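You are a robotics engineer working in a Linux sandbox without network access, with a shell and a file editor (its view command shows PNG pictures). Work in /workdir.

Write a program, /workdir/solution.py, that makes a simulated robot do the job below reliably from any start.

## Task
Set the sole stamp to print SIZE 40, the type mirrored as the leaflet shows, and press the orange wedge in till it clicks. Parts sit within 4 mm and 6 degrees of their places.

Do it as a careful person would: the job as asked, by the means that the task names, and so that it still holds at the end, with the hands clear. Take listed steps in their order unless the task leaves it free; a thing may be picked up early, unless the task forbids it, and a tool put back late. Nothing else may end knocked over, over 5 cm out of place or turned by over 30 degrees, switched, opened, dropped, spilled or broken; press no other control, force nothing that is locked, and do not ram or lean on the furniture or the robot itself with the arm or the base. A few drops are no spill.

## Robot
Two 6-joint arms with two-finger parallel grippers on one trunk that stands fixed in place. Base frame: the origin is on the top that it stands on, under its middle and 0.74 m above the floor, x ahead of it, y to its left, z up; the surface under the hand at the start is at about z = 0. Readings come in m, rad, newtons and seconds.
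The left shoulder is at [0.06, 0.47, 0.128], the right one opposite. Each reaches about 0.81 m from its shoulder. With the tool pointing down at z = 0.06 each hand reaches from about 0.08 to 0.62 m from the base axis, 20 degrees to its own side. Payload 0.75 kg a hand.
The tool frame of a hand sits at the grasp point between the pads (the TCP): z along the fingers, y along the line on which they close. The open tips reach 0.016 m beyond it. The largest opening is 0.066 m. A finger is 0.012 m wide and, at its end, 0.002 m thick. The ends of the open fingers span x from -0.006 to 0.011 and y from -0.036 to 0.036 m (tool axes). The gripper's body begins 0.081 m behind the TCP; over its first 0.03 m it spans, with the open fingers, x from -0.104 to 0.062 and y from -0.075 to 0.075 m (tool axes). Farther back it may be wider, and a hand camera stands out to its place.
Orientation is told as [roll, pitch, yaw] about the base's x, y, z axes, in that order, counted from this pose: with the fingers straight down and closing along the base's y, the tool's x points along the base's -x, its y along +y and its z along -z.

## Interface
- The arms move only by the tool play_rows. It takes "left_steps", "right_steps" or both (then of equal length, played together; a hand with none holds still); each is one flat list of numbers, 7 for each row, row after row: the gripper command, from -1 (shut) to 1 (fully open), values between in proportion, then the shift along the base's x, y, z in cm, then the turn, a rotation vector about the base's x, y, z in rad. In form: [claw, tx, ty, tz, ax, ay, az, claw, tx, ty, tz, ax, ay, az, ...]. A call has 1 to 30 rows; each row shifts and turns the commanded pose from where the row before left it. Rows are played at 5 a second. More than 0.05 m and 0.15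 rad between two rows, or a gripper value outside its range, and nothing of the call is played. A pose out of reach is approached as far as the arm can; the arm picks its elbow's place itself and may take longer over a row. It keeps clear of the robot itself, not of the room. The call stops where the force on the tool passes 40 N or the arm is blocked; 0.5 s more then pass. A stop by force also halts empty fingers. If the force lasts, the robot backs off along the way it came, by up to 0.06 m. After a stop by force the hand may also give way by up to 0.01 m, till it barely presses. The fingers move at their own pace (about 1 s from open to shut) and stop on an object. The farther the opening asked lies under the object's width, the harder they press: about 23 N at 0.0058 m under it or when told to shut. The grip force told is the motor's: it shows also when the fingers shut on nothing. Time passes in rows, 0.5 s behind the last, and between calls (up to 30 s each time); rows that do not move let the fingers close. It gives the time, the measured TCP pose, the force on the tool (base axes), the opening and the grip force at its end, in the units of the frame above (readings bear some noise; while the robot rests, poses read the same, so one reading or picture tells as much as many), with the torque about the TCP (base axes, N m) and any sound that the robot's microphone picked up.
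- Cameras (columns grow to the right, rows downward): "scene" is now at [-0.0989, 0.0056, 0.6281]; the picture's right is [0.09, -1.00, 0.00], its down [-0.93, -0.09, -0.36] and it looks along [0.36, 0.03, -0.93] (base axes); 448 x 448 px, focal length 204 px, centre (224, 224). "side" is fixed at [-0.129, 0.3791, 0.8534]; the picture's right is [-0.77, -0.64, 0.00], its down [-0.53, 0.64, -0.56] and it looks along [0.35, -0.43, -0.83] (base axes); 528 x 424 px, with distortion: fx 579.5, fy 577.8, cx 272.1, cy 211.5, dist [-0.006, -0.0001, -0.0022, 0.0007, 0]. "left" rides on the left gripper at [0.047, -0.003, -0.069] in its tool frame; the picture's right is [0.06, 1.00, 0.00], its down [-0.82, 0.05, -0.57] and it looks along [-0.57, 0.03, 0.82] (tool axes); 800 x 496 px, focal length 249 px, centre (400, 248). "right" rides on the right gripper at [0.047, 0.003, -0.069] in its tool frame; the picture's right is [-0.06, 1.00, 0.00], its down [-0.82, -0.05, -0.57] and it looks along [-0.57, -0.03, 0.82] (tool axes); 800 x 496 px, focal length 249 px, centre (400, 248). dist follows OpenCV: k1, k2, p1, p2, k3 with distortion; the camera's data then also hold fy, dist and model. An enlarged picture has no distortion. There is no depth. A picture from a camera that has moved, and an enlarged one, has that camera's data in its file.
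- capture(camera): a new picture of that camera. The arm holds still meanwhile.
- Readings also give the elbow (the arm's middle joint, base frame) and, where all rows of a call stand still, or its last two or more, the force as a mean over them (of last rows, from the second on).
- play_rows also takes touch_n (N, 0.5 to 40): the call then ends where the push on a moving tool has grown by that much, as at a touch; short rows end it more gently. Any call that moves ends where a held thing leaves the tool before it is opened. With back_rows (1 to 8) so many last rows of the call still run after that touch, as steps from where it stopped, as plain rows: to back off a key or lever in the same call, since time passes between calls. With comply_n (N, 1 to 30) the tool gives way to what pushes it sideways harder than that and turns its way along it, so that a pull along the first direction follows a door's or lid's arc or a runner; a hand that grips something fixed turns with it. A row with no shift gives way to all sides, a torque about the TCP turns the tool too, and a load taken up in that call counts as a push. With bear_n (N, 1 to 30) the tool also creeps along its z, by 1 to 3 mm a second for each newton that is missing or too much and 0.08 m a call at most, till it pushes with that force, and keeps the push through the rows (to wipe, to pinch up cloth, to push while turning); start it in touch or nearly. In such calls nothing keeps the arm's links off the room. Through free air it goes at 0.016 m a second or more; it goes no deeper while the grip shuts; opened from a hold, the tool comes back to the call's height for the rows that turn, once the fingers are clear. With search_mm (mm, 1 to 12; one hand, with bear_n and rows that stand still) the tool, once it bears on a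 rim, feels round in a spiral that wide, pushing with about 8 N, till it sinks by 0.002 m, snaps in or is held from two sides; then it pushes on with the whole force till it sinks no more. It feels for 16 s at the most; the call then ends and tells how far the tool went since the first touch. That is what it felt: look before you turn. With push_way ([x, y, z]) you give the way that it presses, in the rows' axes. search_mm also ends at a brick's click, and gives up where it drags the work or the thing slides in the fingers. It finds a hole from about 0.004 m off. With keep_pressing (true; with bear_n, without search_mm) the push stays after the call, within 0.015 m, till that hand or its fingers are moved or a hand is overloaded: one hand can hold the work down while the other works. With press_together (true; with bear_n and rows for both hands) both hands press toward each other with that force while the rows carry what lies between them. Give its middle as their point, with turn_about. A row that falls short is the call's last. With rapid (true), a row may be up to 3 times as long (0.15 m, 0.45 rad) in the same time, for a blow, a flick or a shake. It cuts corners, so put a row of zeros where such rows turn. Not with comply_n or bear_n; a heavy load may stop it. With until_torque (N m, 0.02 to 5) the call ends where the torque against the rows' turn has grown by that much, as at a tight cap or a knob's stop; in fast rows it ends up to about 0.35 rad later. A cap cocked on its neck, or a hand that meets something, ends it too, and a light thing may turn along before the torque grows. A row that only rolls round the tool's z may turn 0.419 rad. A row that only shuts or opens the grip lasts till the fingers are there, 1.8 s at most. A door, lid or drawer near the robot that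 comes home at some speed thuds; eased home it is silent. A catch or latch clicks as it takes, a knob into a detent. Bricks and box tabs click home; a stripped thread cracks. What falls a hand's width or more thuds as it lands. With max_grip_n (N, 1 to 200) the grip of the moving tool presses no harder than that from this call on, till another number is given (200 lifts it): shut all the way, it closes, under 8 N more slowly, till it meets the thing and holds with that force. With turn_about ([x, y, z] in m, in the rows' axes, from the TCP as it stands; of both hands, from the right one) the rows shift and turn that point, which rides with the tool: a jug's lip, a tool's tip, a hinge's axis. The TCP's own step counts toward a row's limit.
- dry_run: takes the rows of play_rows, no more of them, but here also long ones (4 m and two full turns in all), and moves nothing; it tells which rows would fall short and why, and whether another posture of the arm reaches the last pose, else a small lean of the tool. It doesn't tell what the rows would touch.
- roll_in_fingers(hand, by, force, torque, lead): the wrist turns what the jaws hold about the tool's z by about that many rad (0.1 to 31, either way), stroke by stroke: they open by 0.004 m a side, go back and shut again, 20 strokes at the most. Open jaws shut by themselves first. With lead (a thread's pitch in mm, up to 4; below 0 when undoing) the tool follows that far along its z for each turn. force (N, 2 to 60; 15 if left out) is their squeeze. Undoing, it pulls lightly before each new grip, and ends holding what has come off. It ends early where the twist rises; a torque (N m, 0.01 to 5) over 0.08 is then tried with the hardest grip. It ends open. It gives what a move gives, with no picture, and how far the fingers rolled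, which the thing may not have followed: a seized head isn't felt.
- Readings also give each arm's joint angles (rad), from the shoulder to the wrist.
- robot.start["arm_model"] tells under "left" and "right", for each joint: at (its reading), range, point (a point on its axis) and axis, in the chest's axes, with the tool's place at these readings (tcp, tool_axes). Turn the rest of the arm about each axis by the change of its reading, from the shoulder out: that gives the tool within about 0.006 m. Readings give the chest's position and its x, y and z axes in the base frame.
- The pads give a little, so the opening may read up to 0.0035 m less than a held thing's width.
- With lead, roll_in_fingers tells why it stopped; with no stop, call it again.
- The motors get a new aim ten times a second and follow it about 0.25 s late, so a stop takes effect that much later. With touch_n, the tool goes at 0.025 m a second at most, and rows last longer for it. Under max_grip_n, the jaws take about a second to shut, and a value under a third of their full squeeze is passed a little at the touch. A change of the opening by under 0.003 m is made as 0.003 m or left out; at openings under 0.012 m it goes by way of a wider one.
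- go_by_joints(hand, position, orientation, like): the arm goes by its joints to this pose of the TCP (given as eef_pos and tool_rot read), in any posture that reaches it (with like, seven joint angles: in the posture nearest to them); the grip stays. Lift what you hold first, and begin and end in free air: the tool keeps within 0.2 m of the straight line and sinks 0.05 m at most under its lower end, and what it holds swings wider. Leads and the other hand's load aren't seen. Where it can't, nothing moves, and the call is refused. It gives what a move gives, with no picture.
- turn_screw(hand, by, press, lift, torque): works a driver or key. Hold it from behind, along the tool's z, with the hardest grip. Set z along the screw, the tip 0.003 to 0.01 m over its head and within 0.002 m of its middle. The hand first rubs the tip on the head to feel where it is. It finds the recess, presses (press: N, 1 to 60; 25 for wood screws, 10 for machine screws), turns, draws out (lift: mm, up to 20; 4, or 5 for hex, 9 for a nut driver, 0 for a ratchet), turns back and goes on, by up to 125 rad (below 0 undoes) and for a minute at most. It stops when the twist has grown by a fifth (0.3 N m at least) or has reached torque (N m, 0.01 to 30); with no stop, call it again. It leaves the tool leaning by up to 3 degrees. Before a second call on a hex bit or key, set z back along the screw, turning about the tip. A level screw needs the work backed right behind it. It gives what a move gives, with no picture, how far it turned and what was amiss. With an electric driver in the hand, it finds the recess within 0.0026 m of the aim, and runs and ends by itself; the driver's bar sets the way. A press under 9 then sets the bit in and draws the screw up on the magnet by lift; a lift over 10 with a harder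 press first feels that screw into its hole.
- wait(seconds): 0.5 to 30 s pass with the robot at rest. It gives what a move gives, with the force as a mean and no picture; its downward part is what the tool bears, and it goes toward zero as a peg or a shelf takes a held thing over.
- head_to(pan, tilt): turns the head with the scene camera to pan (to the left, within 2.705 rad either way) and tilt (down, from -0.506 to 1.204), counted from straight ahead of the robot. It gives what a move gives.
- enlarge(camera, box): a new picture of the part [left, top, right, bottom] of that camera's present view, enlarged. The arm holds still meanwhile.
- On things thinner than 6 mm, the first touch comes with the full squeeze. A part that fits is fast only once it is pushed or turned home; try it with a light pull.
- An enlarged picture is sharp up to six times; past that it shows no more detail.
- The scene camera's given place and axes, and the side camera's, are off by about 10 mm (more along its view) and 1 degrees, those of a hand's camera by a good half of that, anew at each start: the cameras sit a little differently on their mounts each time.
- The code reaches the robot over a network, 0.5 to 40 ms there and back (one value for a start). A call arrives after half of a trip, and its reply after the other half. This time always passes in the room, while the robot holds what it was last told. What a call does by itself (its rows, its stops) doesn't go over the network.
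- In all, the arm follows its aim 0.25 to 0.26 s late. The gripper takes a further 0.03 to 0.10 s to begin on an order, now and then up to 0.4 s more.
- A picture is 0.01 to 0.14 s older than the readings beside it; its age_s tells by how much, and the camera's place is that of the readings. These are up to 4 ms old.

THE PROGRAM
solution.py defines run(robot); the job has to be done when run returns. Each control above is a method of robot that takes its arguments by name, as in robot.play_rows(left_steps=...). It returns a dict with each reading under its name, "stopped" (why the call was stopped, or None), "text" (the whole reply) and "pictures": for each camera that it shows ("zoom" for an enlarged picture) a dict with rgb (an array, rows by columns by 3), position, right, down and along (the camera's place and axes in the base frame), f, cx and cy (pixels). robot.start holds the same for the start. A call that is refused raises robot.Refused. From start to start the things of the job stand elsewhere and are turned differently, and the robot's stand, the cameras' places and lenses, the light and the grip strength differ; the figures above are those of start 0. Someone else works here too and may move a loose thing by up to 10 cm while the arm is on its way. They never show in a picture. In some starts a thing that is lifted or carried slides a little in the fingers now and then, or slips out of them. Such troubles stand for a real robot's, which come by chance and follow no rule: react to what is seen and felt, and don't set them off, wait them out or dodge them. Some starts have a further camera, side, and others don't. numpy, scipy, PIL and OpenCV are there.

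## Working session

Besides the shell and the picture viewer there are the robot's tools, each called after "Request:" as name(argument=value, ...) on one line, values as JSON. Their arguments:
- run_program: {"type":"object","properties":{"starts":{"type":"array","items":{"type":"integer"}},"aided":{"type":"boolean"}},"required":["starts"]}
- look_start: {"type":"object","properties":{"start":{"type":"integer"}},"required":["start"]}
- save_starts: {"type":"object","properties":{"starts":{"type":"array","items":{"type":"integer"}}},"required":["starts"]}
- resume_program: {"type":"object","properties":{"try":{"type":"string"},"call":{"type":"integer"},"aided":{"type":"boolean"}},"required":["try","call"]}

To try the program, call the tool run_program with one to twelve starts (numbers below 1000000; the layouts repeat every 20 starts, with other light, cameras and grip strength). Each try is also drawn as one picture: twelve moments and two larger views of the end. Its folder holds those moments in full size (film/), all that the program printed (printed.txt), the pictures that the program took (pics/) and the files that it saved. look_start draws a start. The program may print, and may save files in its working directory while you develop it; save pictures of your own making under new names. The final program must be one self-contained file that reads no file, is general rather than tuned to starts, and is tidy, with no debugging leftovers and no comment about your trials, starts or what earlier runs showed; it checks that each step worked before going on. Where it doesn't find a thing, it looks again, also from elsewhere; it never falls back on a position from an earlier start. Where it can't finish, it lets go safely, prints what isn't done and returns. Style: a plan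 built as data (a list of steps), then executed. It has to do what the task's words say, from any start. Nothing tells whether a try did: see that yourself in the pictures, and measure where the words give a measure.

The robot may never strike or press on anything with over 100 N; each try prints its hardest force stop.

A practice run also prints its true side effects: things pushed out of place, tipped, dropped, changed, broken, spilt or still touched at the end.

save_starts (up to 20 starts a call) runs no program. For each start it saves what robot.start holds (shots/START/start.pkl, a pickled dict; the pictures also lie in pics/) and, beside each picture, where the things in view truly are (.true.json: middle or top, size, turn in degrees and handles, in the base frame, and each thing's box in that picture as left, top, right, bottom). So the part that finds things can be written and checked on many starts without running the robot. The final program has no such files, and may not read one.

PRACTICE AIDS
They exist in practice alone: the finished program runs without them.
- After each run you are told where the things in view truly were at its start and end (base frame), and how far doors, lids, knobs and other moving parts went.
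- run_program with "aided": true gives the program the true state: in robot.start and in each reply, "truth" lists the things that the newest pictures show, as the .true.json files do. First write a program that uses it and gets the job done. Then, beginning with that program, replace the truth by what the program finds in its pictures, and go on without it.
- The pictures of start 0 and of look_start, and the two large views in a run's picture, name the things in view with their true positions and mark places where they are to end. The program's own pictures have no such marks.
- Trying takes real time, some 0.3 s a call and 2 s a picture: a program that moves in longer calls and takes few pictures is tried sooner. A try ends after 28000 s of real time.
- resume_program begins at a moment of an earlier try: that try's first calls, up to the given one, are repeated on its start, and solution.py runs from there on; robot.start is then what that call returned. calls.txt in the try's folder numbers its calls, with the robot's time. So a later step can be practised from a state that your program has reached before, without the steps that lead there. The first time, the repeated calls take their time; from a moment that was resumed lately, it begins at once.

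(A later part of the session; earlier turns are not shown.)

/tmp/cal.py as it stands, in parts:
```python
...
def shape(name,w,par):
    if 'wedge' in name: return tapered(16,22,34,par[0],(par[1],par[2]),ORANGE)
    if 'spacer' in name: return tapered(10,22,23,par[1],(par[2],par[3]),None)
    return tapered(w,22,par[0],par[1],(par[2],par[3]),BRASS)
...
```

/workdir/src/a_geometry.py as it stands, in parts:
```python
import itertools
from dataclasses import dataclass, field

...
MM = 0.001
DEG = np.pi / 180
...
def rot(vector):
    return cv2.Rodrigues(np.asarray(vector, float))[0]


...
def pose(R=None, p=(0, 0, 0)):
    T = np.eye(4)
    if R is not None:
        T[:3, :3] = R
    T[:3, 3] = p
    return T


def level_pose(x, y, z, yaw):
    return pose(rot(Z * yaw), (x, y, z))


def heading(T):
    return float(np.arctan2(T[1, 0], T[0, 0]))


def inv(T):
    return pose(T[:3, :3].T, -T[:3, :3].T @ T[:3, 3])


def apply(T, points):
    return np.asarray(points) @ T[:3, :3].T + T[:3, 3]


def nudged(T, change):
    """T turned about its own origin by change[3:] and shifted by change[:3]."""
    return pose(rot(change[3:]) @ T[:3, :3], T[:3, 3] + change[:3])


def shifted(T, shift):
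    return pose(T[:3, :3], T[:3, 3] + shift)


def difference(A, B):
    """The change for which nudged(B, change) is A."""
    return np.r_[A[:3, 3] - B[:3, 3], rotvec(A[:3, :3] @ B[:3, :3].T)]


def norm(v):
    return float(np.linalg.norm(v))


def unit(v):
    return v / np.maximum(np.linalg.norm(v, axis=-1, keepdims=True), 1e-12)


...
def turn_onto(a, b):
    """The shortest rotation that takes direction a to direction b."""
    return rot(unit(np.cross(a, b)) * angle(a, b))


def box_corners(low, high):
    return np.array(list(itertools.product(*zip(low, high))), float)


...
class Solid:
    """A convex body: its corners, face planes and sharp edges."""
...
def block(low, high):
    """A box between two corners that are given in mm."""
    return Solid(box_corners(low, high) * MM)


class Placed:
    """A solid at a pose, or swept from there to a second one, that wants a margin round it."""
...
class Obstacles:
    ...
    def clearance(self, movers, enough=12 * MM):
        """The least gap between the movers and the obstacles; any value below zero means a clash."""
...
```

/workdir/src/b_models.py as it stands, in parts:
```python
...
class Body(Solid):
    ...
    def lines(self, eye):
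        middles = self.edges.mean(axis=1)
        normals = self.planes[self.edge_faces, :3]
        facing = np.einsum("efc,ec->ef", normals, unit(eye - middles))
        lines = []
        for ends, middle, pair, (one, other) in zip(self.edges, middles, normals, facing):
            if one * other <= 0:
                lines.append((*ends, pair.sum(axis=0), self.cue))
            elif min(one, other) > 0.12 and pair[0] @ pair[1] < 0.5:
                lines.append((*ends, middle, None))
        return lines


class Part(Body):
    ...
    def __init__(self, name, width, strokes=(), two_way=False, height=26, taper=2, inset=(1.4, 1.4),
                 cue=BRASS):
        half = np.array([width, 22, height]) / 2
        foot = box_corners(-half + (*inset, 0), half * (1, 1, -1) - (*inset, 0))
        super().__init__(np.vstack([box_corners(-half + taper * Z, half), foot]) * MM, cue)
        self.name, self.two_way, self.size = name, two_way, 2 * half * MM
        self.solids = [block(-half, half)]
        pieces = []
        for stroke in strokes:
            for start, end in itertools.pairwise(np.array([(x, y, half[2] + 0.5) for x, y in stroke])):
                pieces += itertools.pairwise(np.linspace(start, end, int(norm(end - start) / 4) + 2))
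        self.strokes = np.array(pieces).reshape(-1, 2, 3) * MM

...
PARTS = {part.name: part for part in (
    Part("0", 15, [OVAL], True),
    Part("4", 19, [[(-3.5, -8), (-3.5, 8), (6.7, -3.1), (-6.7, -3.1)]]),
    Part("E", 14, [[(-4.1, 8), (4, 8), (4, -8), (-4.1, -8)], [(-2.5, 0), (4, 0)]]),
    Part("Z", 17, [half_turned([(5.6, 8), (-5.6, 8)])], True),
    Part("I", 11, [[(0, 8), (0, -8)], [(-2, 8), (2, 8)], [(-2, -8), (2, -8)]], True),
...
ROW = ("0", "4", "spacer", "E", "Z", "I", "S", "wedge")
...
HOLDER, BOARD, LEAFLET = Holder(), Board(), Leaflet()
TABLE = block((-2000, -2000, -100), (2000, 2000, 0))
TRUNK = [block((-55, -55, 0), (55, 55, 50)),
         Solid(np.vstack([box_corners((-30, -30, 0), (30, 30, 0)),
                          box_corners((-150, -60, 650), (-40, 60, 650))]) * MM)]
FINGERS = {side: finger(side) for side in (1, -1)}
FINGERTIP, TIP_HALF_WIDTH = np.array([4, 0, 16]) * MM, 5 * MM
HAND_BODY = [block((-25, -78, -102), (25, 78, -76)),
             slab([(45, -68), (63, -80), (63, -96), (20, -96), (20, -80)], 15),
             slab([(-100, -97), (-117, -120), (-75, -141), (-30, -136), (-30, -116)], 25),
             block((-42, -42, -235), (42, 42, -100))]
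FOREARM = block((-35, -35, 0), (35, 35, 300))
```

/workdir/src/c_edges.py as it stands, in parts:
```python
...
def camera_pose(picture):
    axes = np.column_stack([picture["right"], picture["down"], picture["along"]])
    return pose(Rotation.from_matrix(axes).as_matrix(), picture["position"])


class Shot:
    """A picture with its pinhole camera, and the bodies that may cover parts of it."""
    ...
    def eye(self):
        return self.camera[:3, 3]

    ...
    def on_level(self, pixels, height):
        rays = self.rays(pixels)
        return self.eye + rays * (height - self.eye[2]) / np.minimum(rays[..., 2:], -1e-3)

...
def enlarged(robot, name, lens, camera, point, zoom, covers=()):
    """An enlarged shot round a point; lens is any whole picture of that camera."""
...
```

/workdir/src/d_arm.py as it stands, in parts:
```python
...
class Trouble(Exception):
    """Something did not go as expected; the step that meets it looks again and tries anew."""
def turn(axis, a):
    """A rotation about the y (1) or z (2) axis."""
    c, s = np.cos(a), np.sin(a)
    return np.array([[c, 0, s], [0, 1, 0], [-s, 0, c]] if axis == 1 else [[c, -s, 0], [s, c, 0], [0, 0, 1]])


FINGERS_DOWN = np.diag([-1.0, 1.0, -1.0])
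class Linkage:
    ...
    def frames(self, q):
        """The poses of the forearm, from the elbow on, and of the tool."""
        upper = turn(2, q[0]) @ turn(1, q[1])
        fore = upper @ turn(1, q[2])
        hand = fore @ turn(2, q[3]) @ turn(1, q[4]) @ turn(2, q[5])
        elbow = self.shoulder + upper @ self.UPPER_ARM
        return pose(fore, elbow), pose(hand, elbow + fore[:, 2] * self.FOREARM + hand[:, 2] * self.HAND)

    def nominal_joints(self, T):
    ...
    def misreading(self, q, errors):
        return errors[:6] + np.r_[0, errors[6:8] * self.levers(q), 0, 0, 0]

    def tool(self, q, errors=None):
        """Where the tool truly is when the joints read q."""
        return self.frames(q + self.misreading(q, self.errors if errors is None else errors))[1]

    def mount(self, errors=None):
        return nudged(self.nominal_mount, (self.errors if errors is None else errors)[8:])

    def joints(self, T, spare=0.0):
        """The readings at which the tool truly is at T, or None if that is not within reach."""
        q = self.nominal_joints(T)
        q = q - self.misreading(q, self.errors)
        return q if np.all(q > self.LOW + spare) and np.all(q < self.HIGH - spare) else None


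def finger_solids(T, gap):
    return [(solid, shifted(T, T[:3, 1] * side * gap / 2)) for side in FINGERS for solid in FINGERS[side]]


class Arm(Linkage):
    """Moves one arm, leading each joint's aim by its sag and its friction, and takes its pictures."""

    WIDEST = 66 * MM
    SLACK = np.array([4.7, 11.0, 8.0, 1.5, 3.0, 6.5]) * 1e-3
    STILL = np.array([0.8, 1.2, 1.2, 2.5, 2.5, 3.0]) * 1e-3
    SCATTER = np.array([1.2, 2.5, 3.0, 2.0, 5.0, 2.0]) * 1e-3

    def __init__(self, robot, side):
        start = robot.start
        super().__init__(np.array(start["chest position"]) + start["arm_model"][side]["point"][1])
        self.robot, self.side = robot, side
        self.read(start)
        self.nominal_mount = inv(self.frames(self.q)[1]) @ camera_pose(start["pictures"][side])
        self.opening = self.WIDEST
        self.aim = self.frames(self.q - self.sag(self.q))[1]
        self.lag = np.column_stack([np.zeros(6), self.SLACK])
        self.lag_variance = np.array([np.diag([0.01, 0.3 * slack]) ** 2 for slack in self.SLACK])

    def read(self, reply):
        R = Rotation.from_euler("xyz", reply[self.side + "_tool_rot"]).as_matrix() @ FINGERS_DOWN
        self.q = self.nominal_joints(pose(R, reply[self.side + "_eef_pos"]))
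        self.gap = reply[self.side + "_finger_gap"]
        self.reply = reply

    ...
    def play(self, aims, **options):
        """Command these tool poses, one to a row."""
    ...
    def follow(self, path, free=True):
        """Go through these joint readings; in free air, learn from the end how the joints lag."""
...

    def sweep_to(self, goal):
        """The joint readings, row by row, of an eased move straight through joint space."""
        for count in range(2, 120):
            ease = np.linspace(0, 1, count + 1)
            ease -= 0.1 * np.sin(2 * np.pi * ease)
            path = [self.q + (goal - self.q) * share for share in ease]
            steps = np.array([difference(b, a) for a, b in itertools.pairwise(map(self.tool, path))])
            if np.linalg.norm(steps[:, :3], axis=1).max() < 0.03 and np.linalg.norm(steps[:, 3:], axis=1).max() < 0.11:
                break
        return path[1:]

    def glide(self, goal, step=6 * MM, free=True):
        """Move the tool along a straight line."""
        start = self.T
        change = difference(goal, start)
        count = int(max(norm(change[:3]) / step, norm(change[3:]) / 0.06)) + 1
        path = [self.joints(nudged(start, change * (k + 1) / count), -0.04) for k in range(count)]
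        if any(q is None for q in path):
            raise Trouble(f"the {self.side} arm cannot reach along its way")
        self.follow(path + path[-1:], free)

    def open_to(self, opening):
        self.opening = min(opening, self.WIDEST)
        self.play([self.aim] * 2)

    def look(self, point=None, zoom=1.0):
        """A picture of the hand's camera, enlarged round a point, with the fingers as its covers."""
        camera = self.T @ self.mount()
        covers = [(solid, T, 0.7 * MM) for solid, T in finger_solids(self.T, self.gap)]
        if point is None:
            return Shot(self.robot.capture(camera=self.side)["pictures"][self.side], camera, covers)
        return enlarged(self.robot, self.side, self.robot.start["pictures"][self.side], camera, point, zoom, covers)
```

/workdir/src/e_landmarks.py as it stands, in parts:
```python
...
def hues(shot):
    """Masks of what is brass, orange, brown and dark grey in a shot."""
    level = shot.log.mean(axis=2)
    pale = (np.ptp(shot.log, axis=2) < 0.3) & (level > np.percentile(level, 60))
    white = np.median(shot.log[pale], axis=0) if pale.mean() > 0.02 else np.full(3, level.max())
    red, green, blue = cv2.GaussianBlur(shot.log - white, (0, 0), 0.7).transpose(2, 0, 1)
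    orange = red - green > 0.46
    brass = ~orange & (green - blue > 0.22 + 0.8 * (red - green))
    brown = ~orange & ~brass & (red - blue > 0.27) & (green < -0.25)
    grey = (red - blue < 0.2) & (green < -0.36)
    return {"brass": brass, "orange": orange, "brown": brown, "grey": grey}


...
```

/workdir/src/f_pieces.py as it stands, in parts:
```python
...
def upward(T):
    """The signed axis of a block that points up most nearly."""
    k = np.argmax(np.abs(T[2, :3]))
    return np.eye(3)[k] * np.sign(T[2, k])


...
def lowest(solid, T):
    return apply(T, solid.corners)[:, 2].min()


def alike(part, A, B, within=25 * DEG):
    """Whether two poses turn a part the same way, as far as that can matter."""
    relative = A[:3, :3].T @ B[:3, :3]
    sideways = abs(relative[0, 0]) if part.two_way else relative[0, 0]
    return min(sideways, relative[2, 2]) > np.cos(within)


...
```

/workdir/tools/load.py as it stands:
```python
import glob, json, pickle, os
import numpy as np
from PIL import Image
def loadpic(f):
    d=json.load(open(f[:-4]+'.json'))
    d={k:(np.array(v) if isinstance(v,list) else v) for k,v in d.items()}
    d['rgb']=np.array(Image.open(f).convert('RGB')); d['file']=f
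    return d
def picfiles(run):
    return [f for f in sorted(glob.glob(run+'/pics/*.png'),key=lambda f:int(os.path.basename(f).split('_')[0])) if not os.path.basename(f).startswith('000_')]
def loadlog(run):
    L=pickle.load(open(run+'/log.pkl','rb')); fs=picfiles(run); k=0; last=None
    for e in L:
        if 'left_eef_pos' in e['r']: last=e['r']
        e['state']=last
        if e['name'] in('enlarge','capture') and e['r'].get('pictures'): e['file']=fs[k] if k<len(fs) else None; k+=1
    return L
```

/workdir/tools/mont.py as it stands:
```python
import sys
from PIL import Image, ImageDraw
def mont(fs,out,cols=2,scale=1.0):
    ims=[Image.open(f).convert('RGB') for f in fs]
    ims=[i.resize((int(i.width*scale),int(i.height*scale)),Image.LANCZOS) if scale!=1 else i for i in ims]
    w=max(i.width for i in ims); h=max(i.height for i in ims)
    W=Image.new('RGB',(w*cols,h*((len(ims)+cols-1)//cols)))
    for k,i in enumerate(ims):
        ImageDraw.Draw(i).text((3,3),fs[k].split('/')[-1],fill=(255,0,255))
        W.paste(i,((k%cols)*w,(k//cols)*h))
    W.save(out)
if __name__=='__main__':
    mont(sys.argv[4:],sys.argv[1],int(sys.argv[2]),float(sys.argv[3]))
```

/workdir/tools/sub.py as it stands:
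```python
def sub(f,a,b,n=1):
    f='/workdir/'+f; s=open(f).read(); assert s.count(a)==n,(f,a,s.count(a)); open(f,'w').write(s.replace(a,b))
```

View /tmp/a.png

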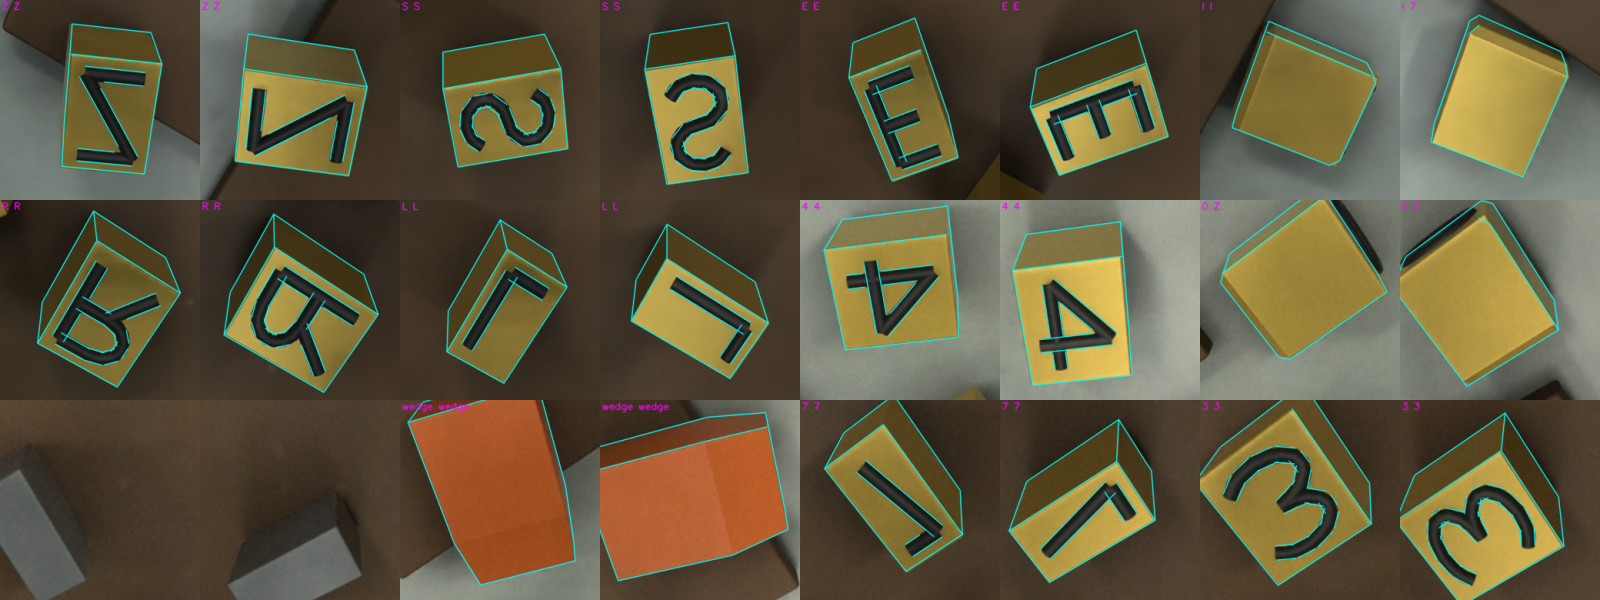

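```bash
cd /workdir && python3 - <<'E'
exec(open('tools/sub.py').read())
sub('src/e_landmarks.py','''    brown = ~orange & ~brass & (red - blue > 0.27) & (green < -0.25)
    grey = (red - blue < 0.2) & (green < -0.36)
''','''    brown = ~orange & ~brass & (red - blue > 0.27)
    table_level = max(0, np.median(green[brown]) + 0.8) if brown.mean() > 0.3 else 0
    grey = (red - blue < 0.2) & (green < table_level - 0.36)
''')
sub('src/b_models.py','''            elif min(one, other) > 0.12 and pair[0] @ pair[1] < 0.5:''','''            elif min(one, other) > 0.12 and pair[0] @ pair[1] < 0.9:''')
f='src/d_arm.py'
s=open(f).read()
a=s.index('    def sweep_to(self, goal):')
s=s[:a]+'''    def glide(self, goal, step=6 * MM, free=True):
        """Move the tool along a straight line."""
        path = self.line(self.T, goal, step)
        if path is None:
            raise Trouble(f"the {self.side} arm cannot reach along its way")
        self.follow(path + path[-1:], free)

    def settle(self, goal, sideways=1 * MM, upward=1.5 * MM, tries=3):
        """Glide to a pose, and again while the tool is farther from it than this."""
        for _ in range(tries):
            miss = self.miss(goal)
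            if norm(miss[:2]) < sideways and abs(miss[2]) < upward and norm(miss[3:]) < 1.5 * DEG:
                break
            self.glide(goal)

    def miss(self, goal):
        return difference(self.T @ pose(p=FINGERTIP), goal @ pose(p=FINGERTIP))

    def open_to(self, opening):
        self.opening = min(opening, self.WIDEST)
        self.play([self.aim] * 2)

    def look(self, point, zoom):
        """A picture of the hand's camera, enlarged round a point, with the fingers as its covers."""
        covers = [(solid, T, 0.7 * MM) for solid, T in finger_solids(self.T, self.gap)]
        return enlarged(self.robot, self.side, self.robot.start["pictures"][self.side],
                        self.camera(self.q, self.errors), point, zoom, covers)


class Head:
    """The scene camera, turned to the work, with the errors of its given pose."""

    ERROR_SPREAD = np.r_[[0.012] * 3, [1 * DEG] * 3]
    q = None

    def __init__(self, robot):
        self.robot = robot
        robot.head_to(pan=0.0, tilt=1.0)
        self.lens = robot.capture(camera="scene")["pictures"]["scene"]
        self.errors = np.zeros(6)

    def camera(self, q, errors):
        return nudged(camera_pose(self.lens), errors)

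    def look(self, point, half_angle):
        zoom = np.clip(np.shape(self.lens["rgb"])[0] / (2 * half_angle * self.lens["f"]), 1, 6)
        return enlarged(self.robot, "scene", self.lens, self.camera(None, self.errors), point, zoom)
'''
s=s.replace('''    def mount(self, errors=None):
        return nudged(self.nominal_mount, (self.errors if errors is None else errors)[8:])
''','''    def camera(self, q, errors):
        return self.tool(q, errors) @ nudged(self.nominal_mount, errors[8:])
''')
s=s.replace('''        return q if np.all(q > self.LOW + spare) and np.all(q < self.HIGH - spare) else None
''','''        return q if np.all(q > self.LOW + spare) and np.all(q < self.HIGH - spare) else None

    def line(self, start, goal, step):
        """The joint readings, row by row, of a straight move of the tool, or None if that is out of reach."""
        change = difference(goal, start)
        count = int(max(norm(change[:3]) / step, norm(change[3:]) / 0.06)) + 1
        path = [self.joints(nudged(start, change * (k + 1) / count), -0.04) for k in range(count)]
        return None if any(q is None for q in path) else path

    def swing(self, start, goal):
        """The joint readings, row by row, of an eased move straight through joint space."""
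        for count in itertools.count(int(np.abs(goal - start).max() / 0.11) + 2):
            ease = np.linspace(0, 1, count + 1)
            ease -= 0.1 * np.sin(2 * np.pi * ease)
            path = [start + (goal - start) * share for share in ease]
            steps = [difference(b, a) for a, b in itertools.pairwise(map(self.tool, path))]
            if all(norm(step[:3]) < 0.03 and norm(step[3:]) < 0.11 for step in steps):
                return path[1:]
''')
open(f,'w').write(s)
E
cat > src/g_world.py <<'E'


# ---------------------------------------------------------------- what is where

@dataclass(eq=False)
class Thing:
    model: object
    T: np.ndarray

    def move_to(self, T):
        self.T = T

    def put_level(self, T):
        self.move_to(level_pose(*T[:2, 3], self.model.height, heading(T)))


class Piece(Thing):
    """A loose block with all the readings that it may have; model and T are those of the likeliest."""

    def __init__(self, readings):
        super().__init__(readings[0].part, readings[0].T)
        self.readings, self.looks = readings, 0

    def move_to(self, T):
        motion = T @ inv(self.T)
        for reading in self.readings:
            reading.T = motion @ reading.T
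        self.T = T

    def score(self, part):
        return max((reading.score for reading in self.readings if reading.part is part), default=-1.0)

    def lead(self):
        """By how much its name beats any other."""
        return self.score(self.model) - max(self.score(part) for part in PARTS.values() if part is not self.model)

    def take_name(self, part):
        best = max((reading for reading in self.readings if reading.part is part), key=lambda reading: reading.score)
        self.model, self.T = part, best.T

    def reread(self, readings):
        """Take new readings, marking down those that the earlier ones spoke against."""
        best = max(old.score for old in self.readings)
        for new in readings:
            earlier = [old.score for old in self.readings if old.part is new.part and alike(new.part, old.T, new.T)]
            new.score += 0.6 * max(max(earlier, default=0) - best, -0.3)
        self.readings = readings
        self.take_name(max(readings, key=lambda reading: reading.score).part)


class World:
    CLEAR_LEAD = 0.15

    def __init__(self):
        self.holder = self.leaflet = None
        self.boards, self.pieces = [], []
        self.doubt = 30 * MM

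    def floor(self, points):
        """The heights of the table, the boards or the holder under these points."""
        heights = np.zeros(len(points))
        for thing in (self.holder, *self.boards):
            local = apply(inv(thing.T), points)[:, :2]
            for solid in thing.model.solids:
                over = np.all((local > solid.low[:2]) & (local < solid.high[:2]), axis=1)
                heights = np.maximum(heights, over * (thing.model.height + solid.high[2]))
        return heights

    def obstacles(self, without=None):
        tall = [(solid, np.eye(4)) for solid in ROBOT] + [(solid, self.leaflet.T) for solid in LEAFLET.solids]
        return Obstacles([Placed(TABLE, np.eye(4))]
                         + [Placed(solid, T, 12 * MM + self.doubt) for solid, T in tall]
                         + [Placed(solid, thing.T) for thing in (self.holder, *self.boards, *self.pieces)
                            if thing is not without for solid in thing.model.solids])

    def covers(self, thing):
        """The bodies near a thing that may hide parts of it."""
        near = [(piece.model, piece.T, 0.3 * MM) for piece in self.pieces
                if piece is not thing and norm(piece.T[:3, 3] - thing.T[:3, 3]) < 0.13]
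        if isinstance(thing.model, Part):
            near += [(solid, other.T, -0.8 * MM) for other in (self.holder, *self.boards)
                     if norm(other.T[:3, 3] - thing.T[:3, 3]) < 0.16 for solid in other.model.solids[:6]]
        return near

    def in_holder(self, piece):
        return inv(self.holder.T) @ piece.T

    def in_slot(self):
        return [piece for piece in self.pieces
                if np.all(np.abs(self.in_holder(piece)[:2, 3]) < HOLDER.slot[:2] - 4 * MM)]

    def move_holder(self, T):
        """The holder takes along what stands in its slot."""
        riders = [(piece, self.in_holder(piece)) for piece in self.in_slot()]
        self.holder.put_level(T)
        for piece, relative in riders:
            piece.move_to(self.holder.T @ relative)

    def name_pieces(self):
        """Share out the names so that no two pieces bear the same."""
        parts = list(PARTS.values())
        scores = np.array([[piece.score(part) for part in parts] for piece in self.pieces]).reshape(-1, len(parts))
        for row, column in zip(*linear_sum_assignment(scores, maximize=True)):
            if scores[row, column] > -1:
                self.pieces[row].take_name(parts[column])

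    def piece(self, name):
        named = [piece for piece in self.pieces if piece.model.name == name]
        return max(named, key=lambda piece: piece.score(piece.model), default=None)

    def sure_of(self, piece):
        """Whether no reading comes near that would have the piece handled otherwise."""
        taken = [other.model for other in self.pieces if other is not piece and other.lead() > self.CLEAR_LEAD]
        spins = [np.eye(4)] if upward(piece.T)[2] else [np.eye(4), pose(rot(Z * np.pi))]
        rivals = [reading.score for reading in piece.readings
                  if reading.part not in taken + [piece.model] or reading.part is piece.model
                  and not any(alike(piece.model, piece.T @ spin, reading.T) for spin in spins)]
        return piece.score(piece.model) - max(rivals, default=-1) > self.CLEAR_LEAD


# ---------------------------------------------------------------- calibration

@dataclass
class Sighting:
    """A fit of a landmark, or of the fingers if thing is None, made with the camera assumed to be there."""

    viewer: object
    q: np.ndarray
    thing: Thing
    camera: np.ndarray
    T: np.ndarray
    weights: np.ndarray


class Calibration:
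    """Finds the errors of the arms and the cameras, and the landmarks' places, that suit all sightings."""

    def __init__(self):
        self.sightings = []

    def add(self, viewer, thing, shot, fit):
        sway = np.vstack([np.cross(np.eye(3), fit.T[:3, 3] - shot.eye).T, np.eye(3)])
        wobble = 0.004 if thing is not None and viewer.q is not None else 0.0005
        floor = np.diag(np.r_[[0.4 * MM if thing else 0.15 * MM] * 3, [0.002] * 3] ** 2)
        weights = np.linalg.inv(np.linalg.cholesky(fit.covariance + wobble ** 2 * sway @ sway.T + floor))
        self.sightings.append(Sighting(viewer, viewer.q, thing, shot.camera, fit.T, weights))

    def solve(self):
        """Update all errors and places; gives the worst sighting's misfit, in units of its own spread."""
        viewers = list(dict.fromkeys(seen.viewer for seen in self.sightings))
        things = list(dict.fromkeys(seen.thing for seen in self.sightings if seen.thing))
        blocks = [viewer.errors for viewer in viewers] + [(*thing.T[:2, 3], heading(thing.T)) for thing in things]
        cuts = np.cumsum([len(values) for values in blocks])[:-1]

        def unpack(x):
            values = np.split(x, cuts)
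            places = [level_pose(*place[:2], thing.model.height, place[2])
                      for thing, place in zip(things, values[len(viewers):])]
            return dict(zip(viewers, values)), dict(zip(things, places))

        def misfits(x):
            errors, places = unpack(x)
            rows = []
            for seen in self.sightings:
                own = errors[seen.viewer]
                T = places[seen.thing] if seen.thing else seen.viewer.tool(seen.q, own)
                rows.append(seen.weights @ difference(seen.camera @ inv(seen.viewer.camera(seen.q, own)) @ T, seen.T))
            return np.concatenate(rows + [errors[viewer] / viewer.ERROR_SPREAD for viewer in viewers])

        solution = least_squares(misfits, np.concatenate(blocks), method="lm", ftol=1e-3)
        errors, places = unpack(solution.x)
        for viewer in viewers:
            viewer.errors = errors[viewer]
        for thing in things:
            thing.T = places[thing]
        return np.linalg.norm(solution.fun[:6 * len(self.sightings)].reshape(-1, 6), axis=1).max()
E
python3 - <<'E'
exec(open('/workdir/tools/sub.py').read())
sub('src/b_models.py','''TRUNK = [block((-55, -55, 0), (55, 55, 50)),
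         Solid(np.vstack([box_corners((-30, -30, 0), (30, 30, 0)),
                          box_corners((-150, -60, 650), (-40, 60, 650))]) * MM)]''','''ROBOT = [block((-55, -55, 0), (55, 55, 50)),
         Solid(np.vstack([box_corners((-30, -30, 0), (30, 30, 0)),
                          box_corners((-150, -60, 650), (-40, 60, 650))]) * MM),
         *(block((-50, y - 60, 0), (120, y + 60, 130)) for y in (-470, 470))]''')
E
python3 tools/mont.py /tmp/a.png 2 1.5 runs/006_start0/pics/005_scene.png runs/006_start4/pics/005_scene.png
```

```text
(no output)
```

View /tmp/a.png

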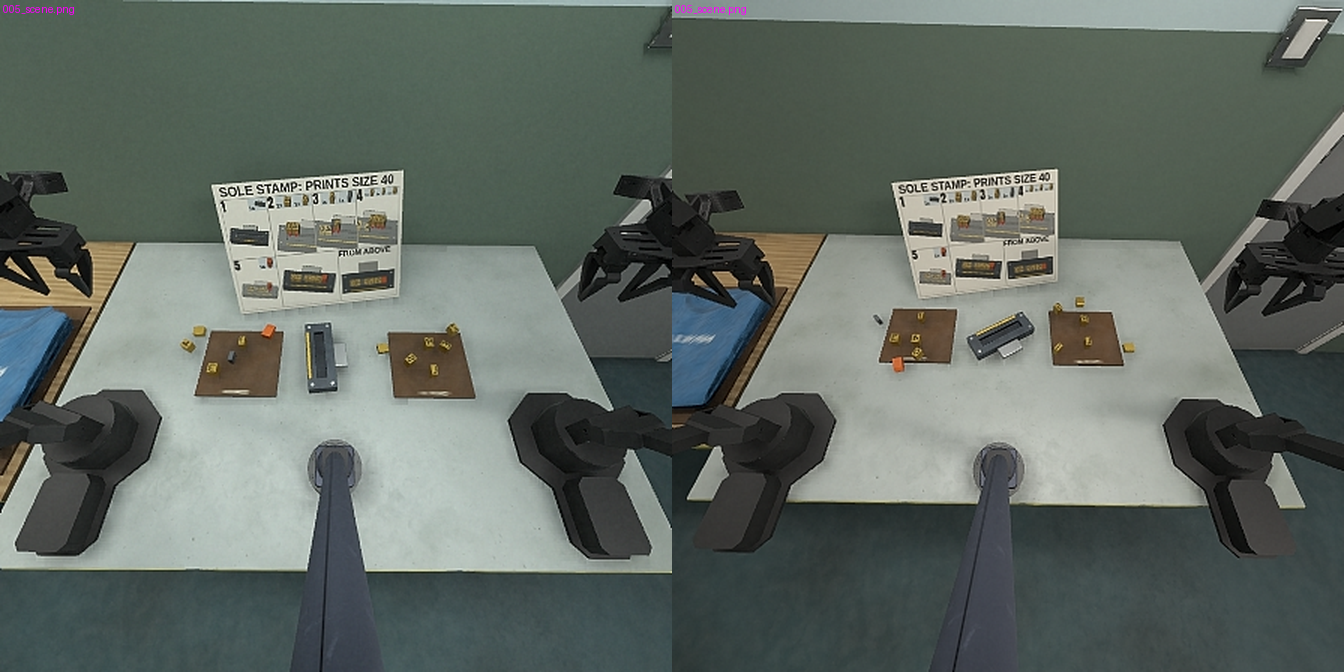

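```bash
cd /workdir && cat > /tmp/t7.py <<'E'
exec(open('/workdir/tools/dev.py').read())
sh=Shot(loadpic('runs/006_start0/pics/005_scene.png')); sh.camera=nudged(sh.camera,np.array([-12.45,2.82,8.64,-8.4,11.17,4.34])*MM)
for n,p,h in [('plate',[(509,420),(528,393),(575,393),(525,462),(555,486)],0.005),('turret',[(539,425),(570,399),(600,402),(560,462)],0.075),('table',[(135,243),(535,246),(0,512),(672,573),(0,569)],0)]:
    print(n,1000*sh.on_level(np.array(p)/1.5,h)[:,:2].ravel())
im=cv2.resize(np.clip(sh.rgb,0,255).astype('u1')[240:390,320:448],None,fx=4,fy=4,interpolation=cv2.INTER_CUBIC)
E
python3 /tmp/t7.py
cat > src/h_planner.py <<'E'


# ---------------------------------------------------------------- planning grips and ways

CRUISE = 62 * MM
LEAST_ROOM, GOOD_ROOM = 1.5 * MM, 5 * MM
ENTRY_GAP, SEAT_LIFT, PAD_GIVE = 4 * MM, 1.5 * MM, 1.5 * MM


@dataclass
class Grip:
    """A way to hold a part. Its cost counts against the room that it leaves, in the same unit."""

    arm: Arm
    hold: np.ndarray
    width: float
    opening: float
    cost: float
    new_up: np.ndarray
    target: np.ndarray = None
    into_slot: bool = False


def raised(T, load=None, height=CRUISE):
    """A tool pose lifted till the fingertips and their load are at least this high."""
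    low = apply(T, FINGERTIP)[2] if load is None else lowest(load[0], T @ inv(load[1]))
    return shifted(T, Z * max(height - low, 0))


def hand_bodies(arm, q, gap, lift=0.0):
    fore, T = arm.frames(q + arm.misreading(q, arm.errors))
    swept = [(solid, F, 0.0) for solid, F in finger_solids(T, gap)] + [(solid, T, 5 * MM) for solid in HAND_BODY]
    return [Placed(FOREARM, fore, 5 * MM)] + [
        Placed(solid, F, margin, shifted(F, lift * Z) if lift else None) for solid, F, margin in swept]


def room(arm, obstacles, T, gaps, load=None, spare=0.05):
    """The room that a hand has at T and on its way up from there; below zero if it cannot be there."""
    above = raised(T, load)
    q = arm.joints(T, spare)
    if q is None or arm.joints(above, spare / 2) is None:
        return -1.0
    least = GOOD_ROOM
    for gap in gaps:
        least = obstacles.clearance(hand_bodies(arm, q, gap, above[2, 3] - T[2, 3]), least)
    return least


def route(arm, obstacles, goal, load=None):
    """Joint readings that lead up from where the arm is, over everything, and down to the goal."""
    def clear(q):
        bodies = hand_bodies(arm, q, arm.gap)
        if load:
            bodies.append(Placed(load[0], arm.tool(q) @ inv(load[1])))
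        return obstacles.clearance(bodies, 8 * MM) >= 8 * MM or min(norm(q - ends[0]), norm(q - ends[1])) < 0.05

    home = arm.joints(arm.home)
    for detour, height in itertools.product(range(4), CRUISE + np.array([0, 0.015, 0.04, 0.08, 0.14])):
        top = raised(goal, load, height)
        up, down = arm.line(arm.T, raised(arm.T, load, height), 12 * MM), arm.line(top, goal, 12 * MM)
        if up is None or down is None or arm.joints(top, -0.04) is None:
            continue
        start, end = ends = up[-1], arm.joints(top, -0.04)
        vias = ([], [np.r_[start[:3], end[3:]]], [np.r_[end[:3], start[3:]]],
                [np.r_[home[:5], start[5]], np.r_[home[:5], end[5]]])[detour]
        over = [q for a, b in itertools.pairwise([start, *vias, end]) for q in arm.swing(a, b)]
        if all(map(clear, over)):
            return up + over + down
    raise Trouble(f"no free way for the {arm.side} arm")


def hold_at(up, closing, pitch, tip):
    """The tool's pose in a part's frame, its fingertips at tip and pitched about the closing line."""
    R = rot(closing * pitch) @ np.column_stack([np.cross(up, closing), closing, -up])
    return pose(R, tip - R @ FINGERTIP)


def quarters_to_stand(up):
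    return int(round(1 - up[2]))


def place_of(name):
    """Where the middle of a part belongs along the slot when the row is tight."""
    before = sum(PARTS[other].size[0] for other in ROW[:ROW.index(name)])
    return before + PARTS[name].size[0] / 2 - HOLDER.slot[0]


def free_span(world, piece):
    """The stretch of the slot that is left for a piece behind those that come before it."""
    earlier = ROW[:ROW.index(piece.model.name)]
    low, high = -HOLDER.slot[0], HOLDER.slot[0]
    for other in world.in_slot():
        along = apply(world.in_holder(other), other.model.corners)[:, 0]
        if other.model.name in earlier:
            low = max(low, along.mean() + other.model.size[0] / 2)
        elif other is not piece:
            high = min(high, along.min())
    return low, high


class Planner:
    """Finds the next grip for one piece: straight into the slot, or first to a better place or side."""

    def __init__(self, world, arms, piece):
        self.world, self.arms, self.piece, self.part = world, arms, piece, piece.model
        self.obstacles = world.obstacles(without=piece)
        self.least = LEAST_ROOM
        self.seats = list(self.slot_grips())

    def next_grip(self):
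        for self.least, moves in itertools.product((LEAST_ROOM, -1 * MM), range(1, 5)):
            grip = self.first_of(moves, self.piece.T, self.least)
            if grip:
                return grip
        raise Trouble(f"no way to grip the {self.part.name}")

    def first_of(self, moves, T, least):
        """The first of so many grips that bring the part from T into the slot."""
        up = upward(T)
        if moves == 1:
            return self.best(self.seats, T, least) if up[2] > 0 else None
        groups = [[grip for grip in group if quarters_to_stand(grip.new_up) <= moves - 2]
                  for group in self.moving_grips(up)]
        grips = sorted(filter(None, (self.best(group, T, least) for group in groups)), key=lambda grip: grip.cost)
        tries = itertools.islice(self.set_downs(grips, T, moves == 2), 150 if moves == 2 else 8)
        return next((grip for grip in tries if self.first_of(moves - 1, grip.target, 0.6 * GOOD_ROOM)), None)

    def best(self, grips, T, least):
        """The grip that suits a part at T best, with the lack of room added to its cost."""
        chosen = None
        for grip in sorted(grips, key=lambda grip: grip.cost):
            if chosen and grip.cost >= chosen.cost:
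                break
            free = room(grip.arm, self.obstacles, T @ grip.hold, (grip.opening, grip.width), (self.part, grip.hold))
            if free >= least and (chosen is None or grip.cost + GOOD_ROOM - free < chosen.cost):
                chosen = replace(grip, cost=grip.cost + GOOD_ROOM - free)
        return chosen

    def with_openings(self, arm, hold, cost, new_up):
        width = abs(hold[:3, 1]) @ self.part.size
        return [Grip(arm, hold, width, width + 2 * beside, cost + extra, new_up)
                for beside, extra in ((7 * MM, 0), (4 * MM, 1.5 * MM))]

    def slot_grips(self):
        """All grips by which the upright part can be lowered into the slot and slid against its neighbour."""
        size = self.part.size
        low, high = free_span(self.world, self.piece)
        depth = min(size[2] - HOLDER.slot[2] - 3 * MM, 10 * MM)
        for arm, spin, sign, pitch in itertools.product(
                self.arms, (0, np.pi)[:1 + self.part.two_way], (1, -1), np.array([0, 10, -10, 20, -20, 30, -30])):
            seat = self.world.holder.T @ level_pose(low + size[0] / 2, 0, size[2] / 2 - HOLDER.slot[2], spin)
            entry = shifted(seat, self.world.holder.T[:3, 0] * np.clip(high - low - size[0], 0, ENTRY_GAP))
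            for aside in np.arange(0, size[0] / 2 - 0.4 * MM, 1 * MM):
                hold = hold_at(Z, sign * Y, pitch * DEG, np.array([aside * np.cos(spin), 0, size[2] / 2 - depth]))
                if room(arm, self.obstacles, shifted(seat, SEAT_LIFT * Z) @ hold, [size[1] - 2 * PAD_GIVE]) < 1 * MM:
                    continue
                if room(arm, self.obstacles, entry @ hold, [size[1] + 8 * MM], (self.part, hold)) > 0:
                    cost = abs(pitch) / 10 * MM + 0.2 * aside + strain(arm, entry @ hold)
                    yield from (replace(grip, target=seat, into_slot=True)
                                for grip in self.with_openings(arm, hold, cost, Z))
                break

    def moving_grips(self, up):
        """Groups of like grips that carry the part as it lies or give it a quarter turn toward standing."""
        high = abs(up) @ self.part.size
        sides = [sign * axis for axis in np.eye(3) if not axis @ up for sign in (1, -1)]
        for arm, closing in itertools.product(self.arms, sides):
            ahead = np.cross(up, closing)
            long = abs(ahead) @ self.part.size
            middle = self.part.taper / 2 * Z * (1 - abs(up))
            for pitch in (0, 15, -15, 30, -30, 38, 44, -46, -52):
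                new_up = up if abs(pitch) <= 30 else -np.sign(pitch) * ahead
                if new_up is up:
                    depth = min(10 * MM, high - 4.5 * MM)
                    tips = [(depth, 0, 0), (max(depth - 4 * MM, 4 * MM), 0, 2 * MM),
                            (depth, long / 2 - 5 * MM, 1 * MM), (depth, 5 * MM - long / 2, 1 * MM)]
                elif quarters_to_stand(new_up) < quarters_to_stand(up):
                    depth, out = min(high / 2, high - 7 * MM), (new_up @ ahead) * max(long / 2 - 8 * MM, 0)
                    tips = [(depth, 0, 0), (depth, out, 0.5 * MM), (max(depth - 3 * MM, 3 * MM), out, 1.5 * MM)]
                else:
                    continue
                awkward = abs(pitch) / 15 * MM if new_up is up else (pitch != 38) * 0.7 * MM
                yield [grip for depth, aside, cost in tips for grip in self.with_openings(
                    arm, hold_at(up, closing, pitch * DEG, up * (high / 2 - depth) + ahead * aside
                                 + (aside == 0) * middle * abs(ahead)), cost + awkward + 2 * MM * abs(closing[2]), new_up)]

    def spots(self, T):
        """Level places with free space round them, those near T and the slot first."""
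        places = np.mgrid[0.08:0.5:0.012, -0.42:0.42:0.012, 0:1].reshape(3, -1).T
        places[:, 2] = self.world.floor(places)
        fine = places[:, 2] <= BOARD.height
        for way in (rot(Z * a) @ X for a in np.arange(0, 360, 30) * DEG):
            fine &= self.world.floor(places + 0.024 * way) == places[:, 2]
            fine &= self.world.floor(places + 0.04 * way) <= BOARD.height
        for other in self.world.pieces:
            fine &= (np.linalg.norm(places[:, :2] - other.T[:2, 3], axis=1) > 0.05) | (other is self.piece)
        places = places[fine]
        costs = sum(weight * np.linalg.norm(places[:, :2] - near[:2, 3], axis=1)
                    for weight, near in ((1, T), (0.5, self.world.holder.T)))
        kept = []
        for place in places[np.argsort(costs)]:
            if all(norm(place - other) > 0.03 for other in kept):
                kept.append(place)
                yield place

    def set_downs(self, grips, T, last):
        """The grips, each with a pose on a free spot to which it can bring the part."""
        inserters = {grip.arm for grip in self.seats} if last else self.arms
        for place in self.spots(T) if grips else ():
            if not any(norm(place[:2] - arm.shoulder[:2]) < 0.63 for arm in inserters):
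                continue
            for yaw in np.array([0, 30, -30, 60, -60, 90, -90, 120, -120, 150, -150, 180]) * DEG:
                for grip in grips:
                    R = rot(Z * yaw) @ turn_onto(T[:3, :3] @ grip.new_up, Z) @ T[:3, :3]
                    target = pose(R, place + Z * (abs(grip.new_up) @ self.part.size) / 2)
                    if self.can_set_down(grip, target):
                        yield replace(grip, target=target)
                        break

    def can_set_down(self, grip, target):
        free = room(grip.arm, self.obstacles, target @ grip.hold, [grip.opening], (self.part, grip.hold), 0.12)
        tip_height = lowest(FINGERS[1][0], target @ grip.hold) - lowest(self.part, target)
        return free >= min(0.8 * GOOD_ROOM, tip_height - 0.1 * MM) > 0 and (
            self.obstacles.clearance([Placed(self.part, shifted(target, 5 * MM * Z))]) > 4 * MM)


def strain(arm, T):
    """A cost for postures near full stretch, in which the arm places its tool less well."""
    return max(0.9 - arm.nominal_joints(T)[2], 0) * 3 * MM


def viewpoints(arm, obstacles, point, bearing, elevation, distance):
    """The tool pose from which the hand's camera sees a point from that side, if the arm can go there."""
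    toward = rot(Z * bearing) @ X
    eye = point + distance * (np.cos(elevation) * toward + np.sin(elevation) * Z)
    for pitch in np.array([0, -20, 15]) * DEG:
        R = rot(Z * (bearing + np.pi)) @ FINGERS_DOWN @ turn(1, pitch)
        T = raised(pose(R, eye - R @ arm.nominal_mount[:3, 3]))
        if room(arm, obstacles, T, [arm.WIDEST], spare=0.12) >= GOOD_ROOM:
            return T
    return None
E
python3 - <<'E'
exec(open('/workdir/tools/sub.py').read())
sub('src/a_geometry.py','dataclass, field','dataclass, replace')
sub('src/b_models.py','self.name, self.two_way, self.size = name, two_way, 2 * half * MM','self.name, self.two_way, self.size, self.taper = name, two_way, 2 * half * MM, taper * MM')
sub('src/h_planner.py','def viewpoints(','def viewpoint(')
sub('src/d_arm.py','''        self.robot, self.side = robot, side
''','''        self.robot, self.side = robot, side
        self.home = pose(FINGERS_DOWN, self.shoulder * (1, 0.9, 0) + (0.16, 0, 0.28))
''')
E
```

```text
plate [  99.61 -371.23  160.7  -431.84  161.59 -537.56   15.93 -378.29  -26.74 -421.93]
turret [  69.48 -384.59  121.18 -463.9   115.5  -520.72    4.33 -399.2 ]
table [ 637.47  613.12  642.   -614.42  -75.17  609.42 -158.58 -574.81 -158.06  561.22]
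```

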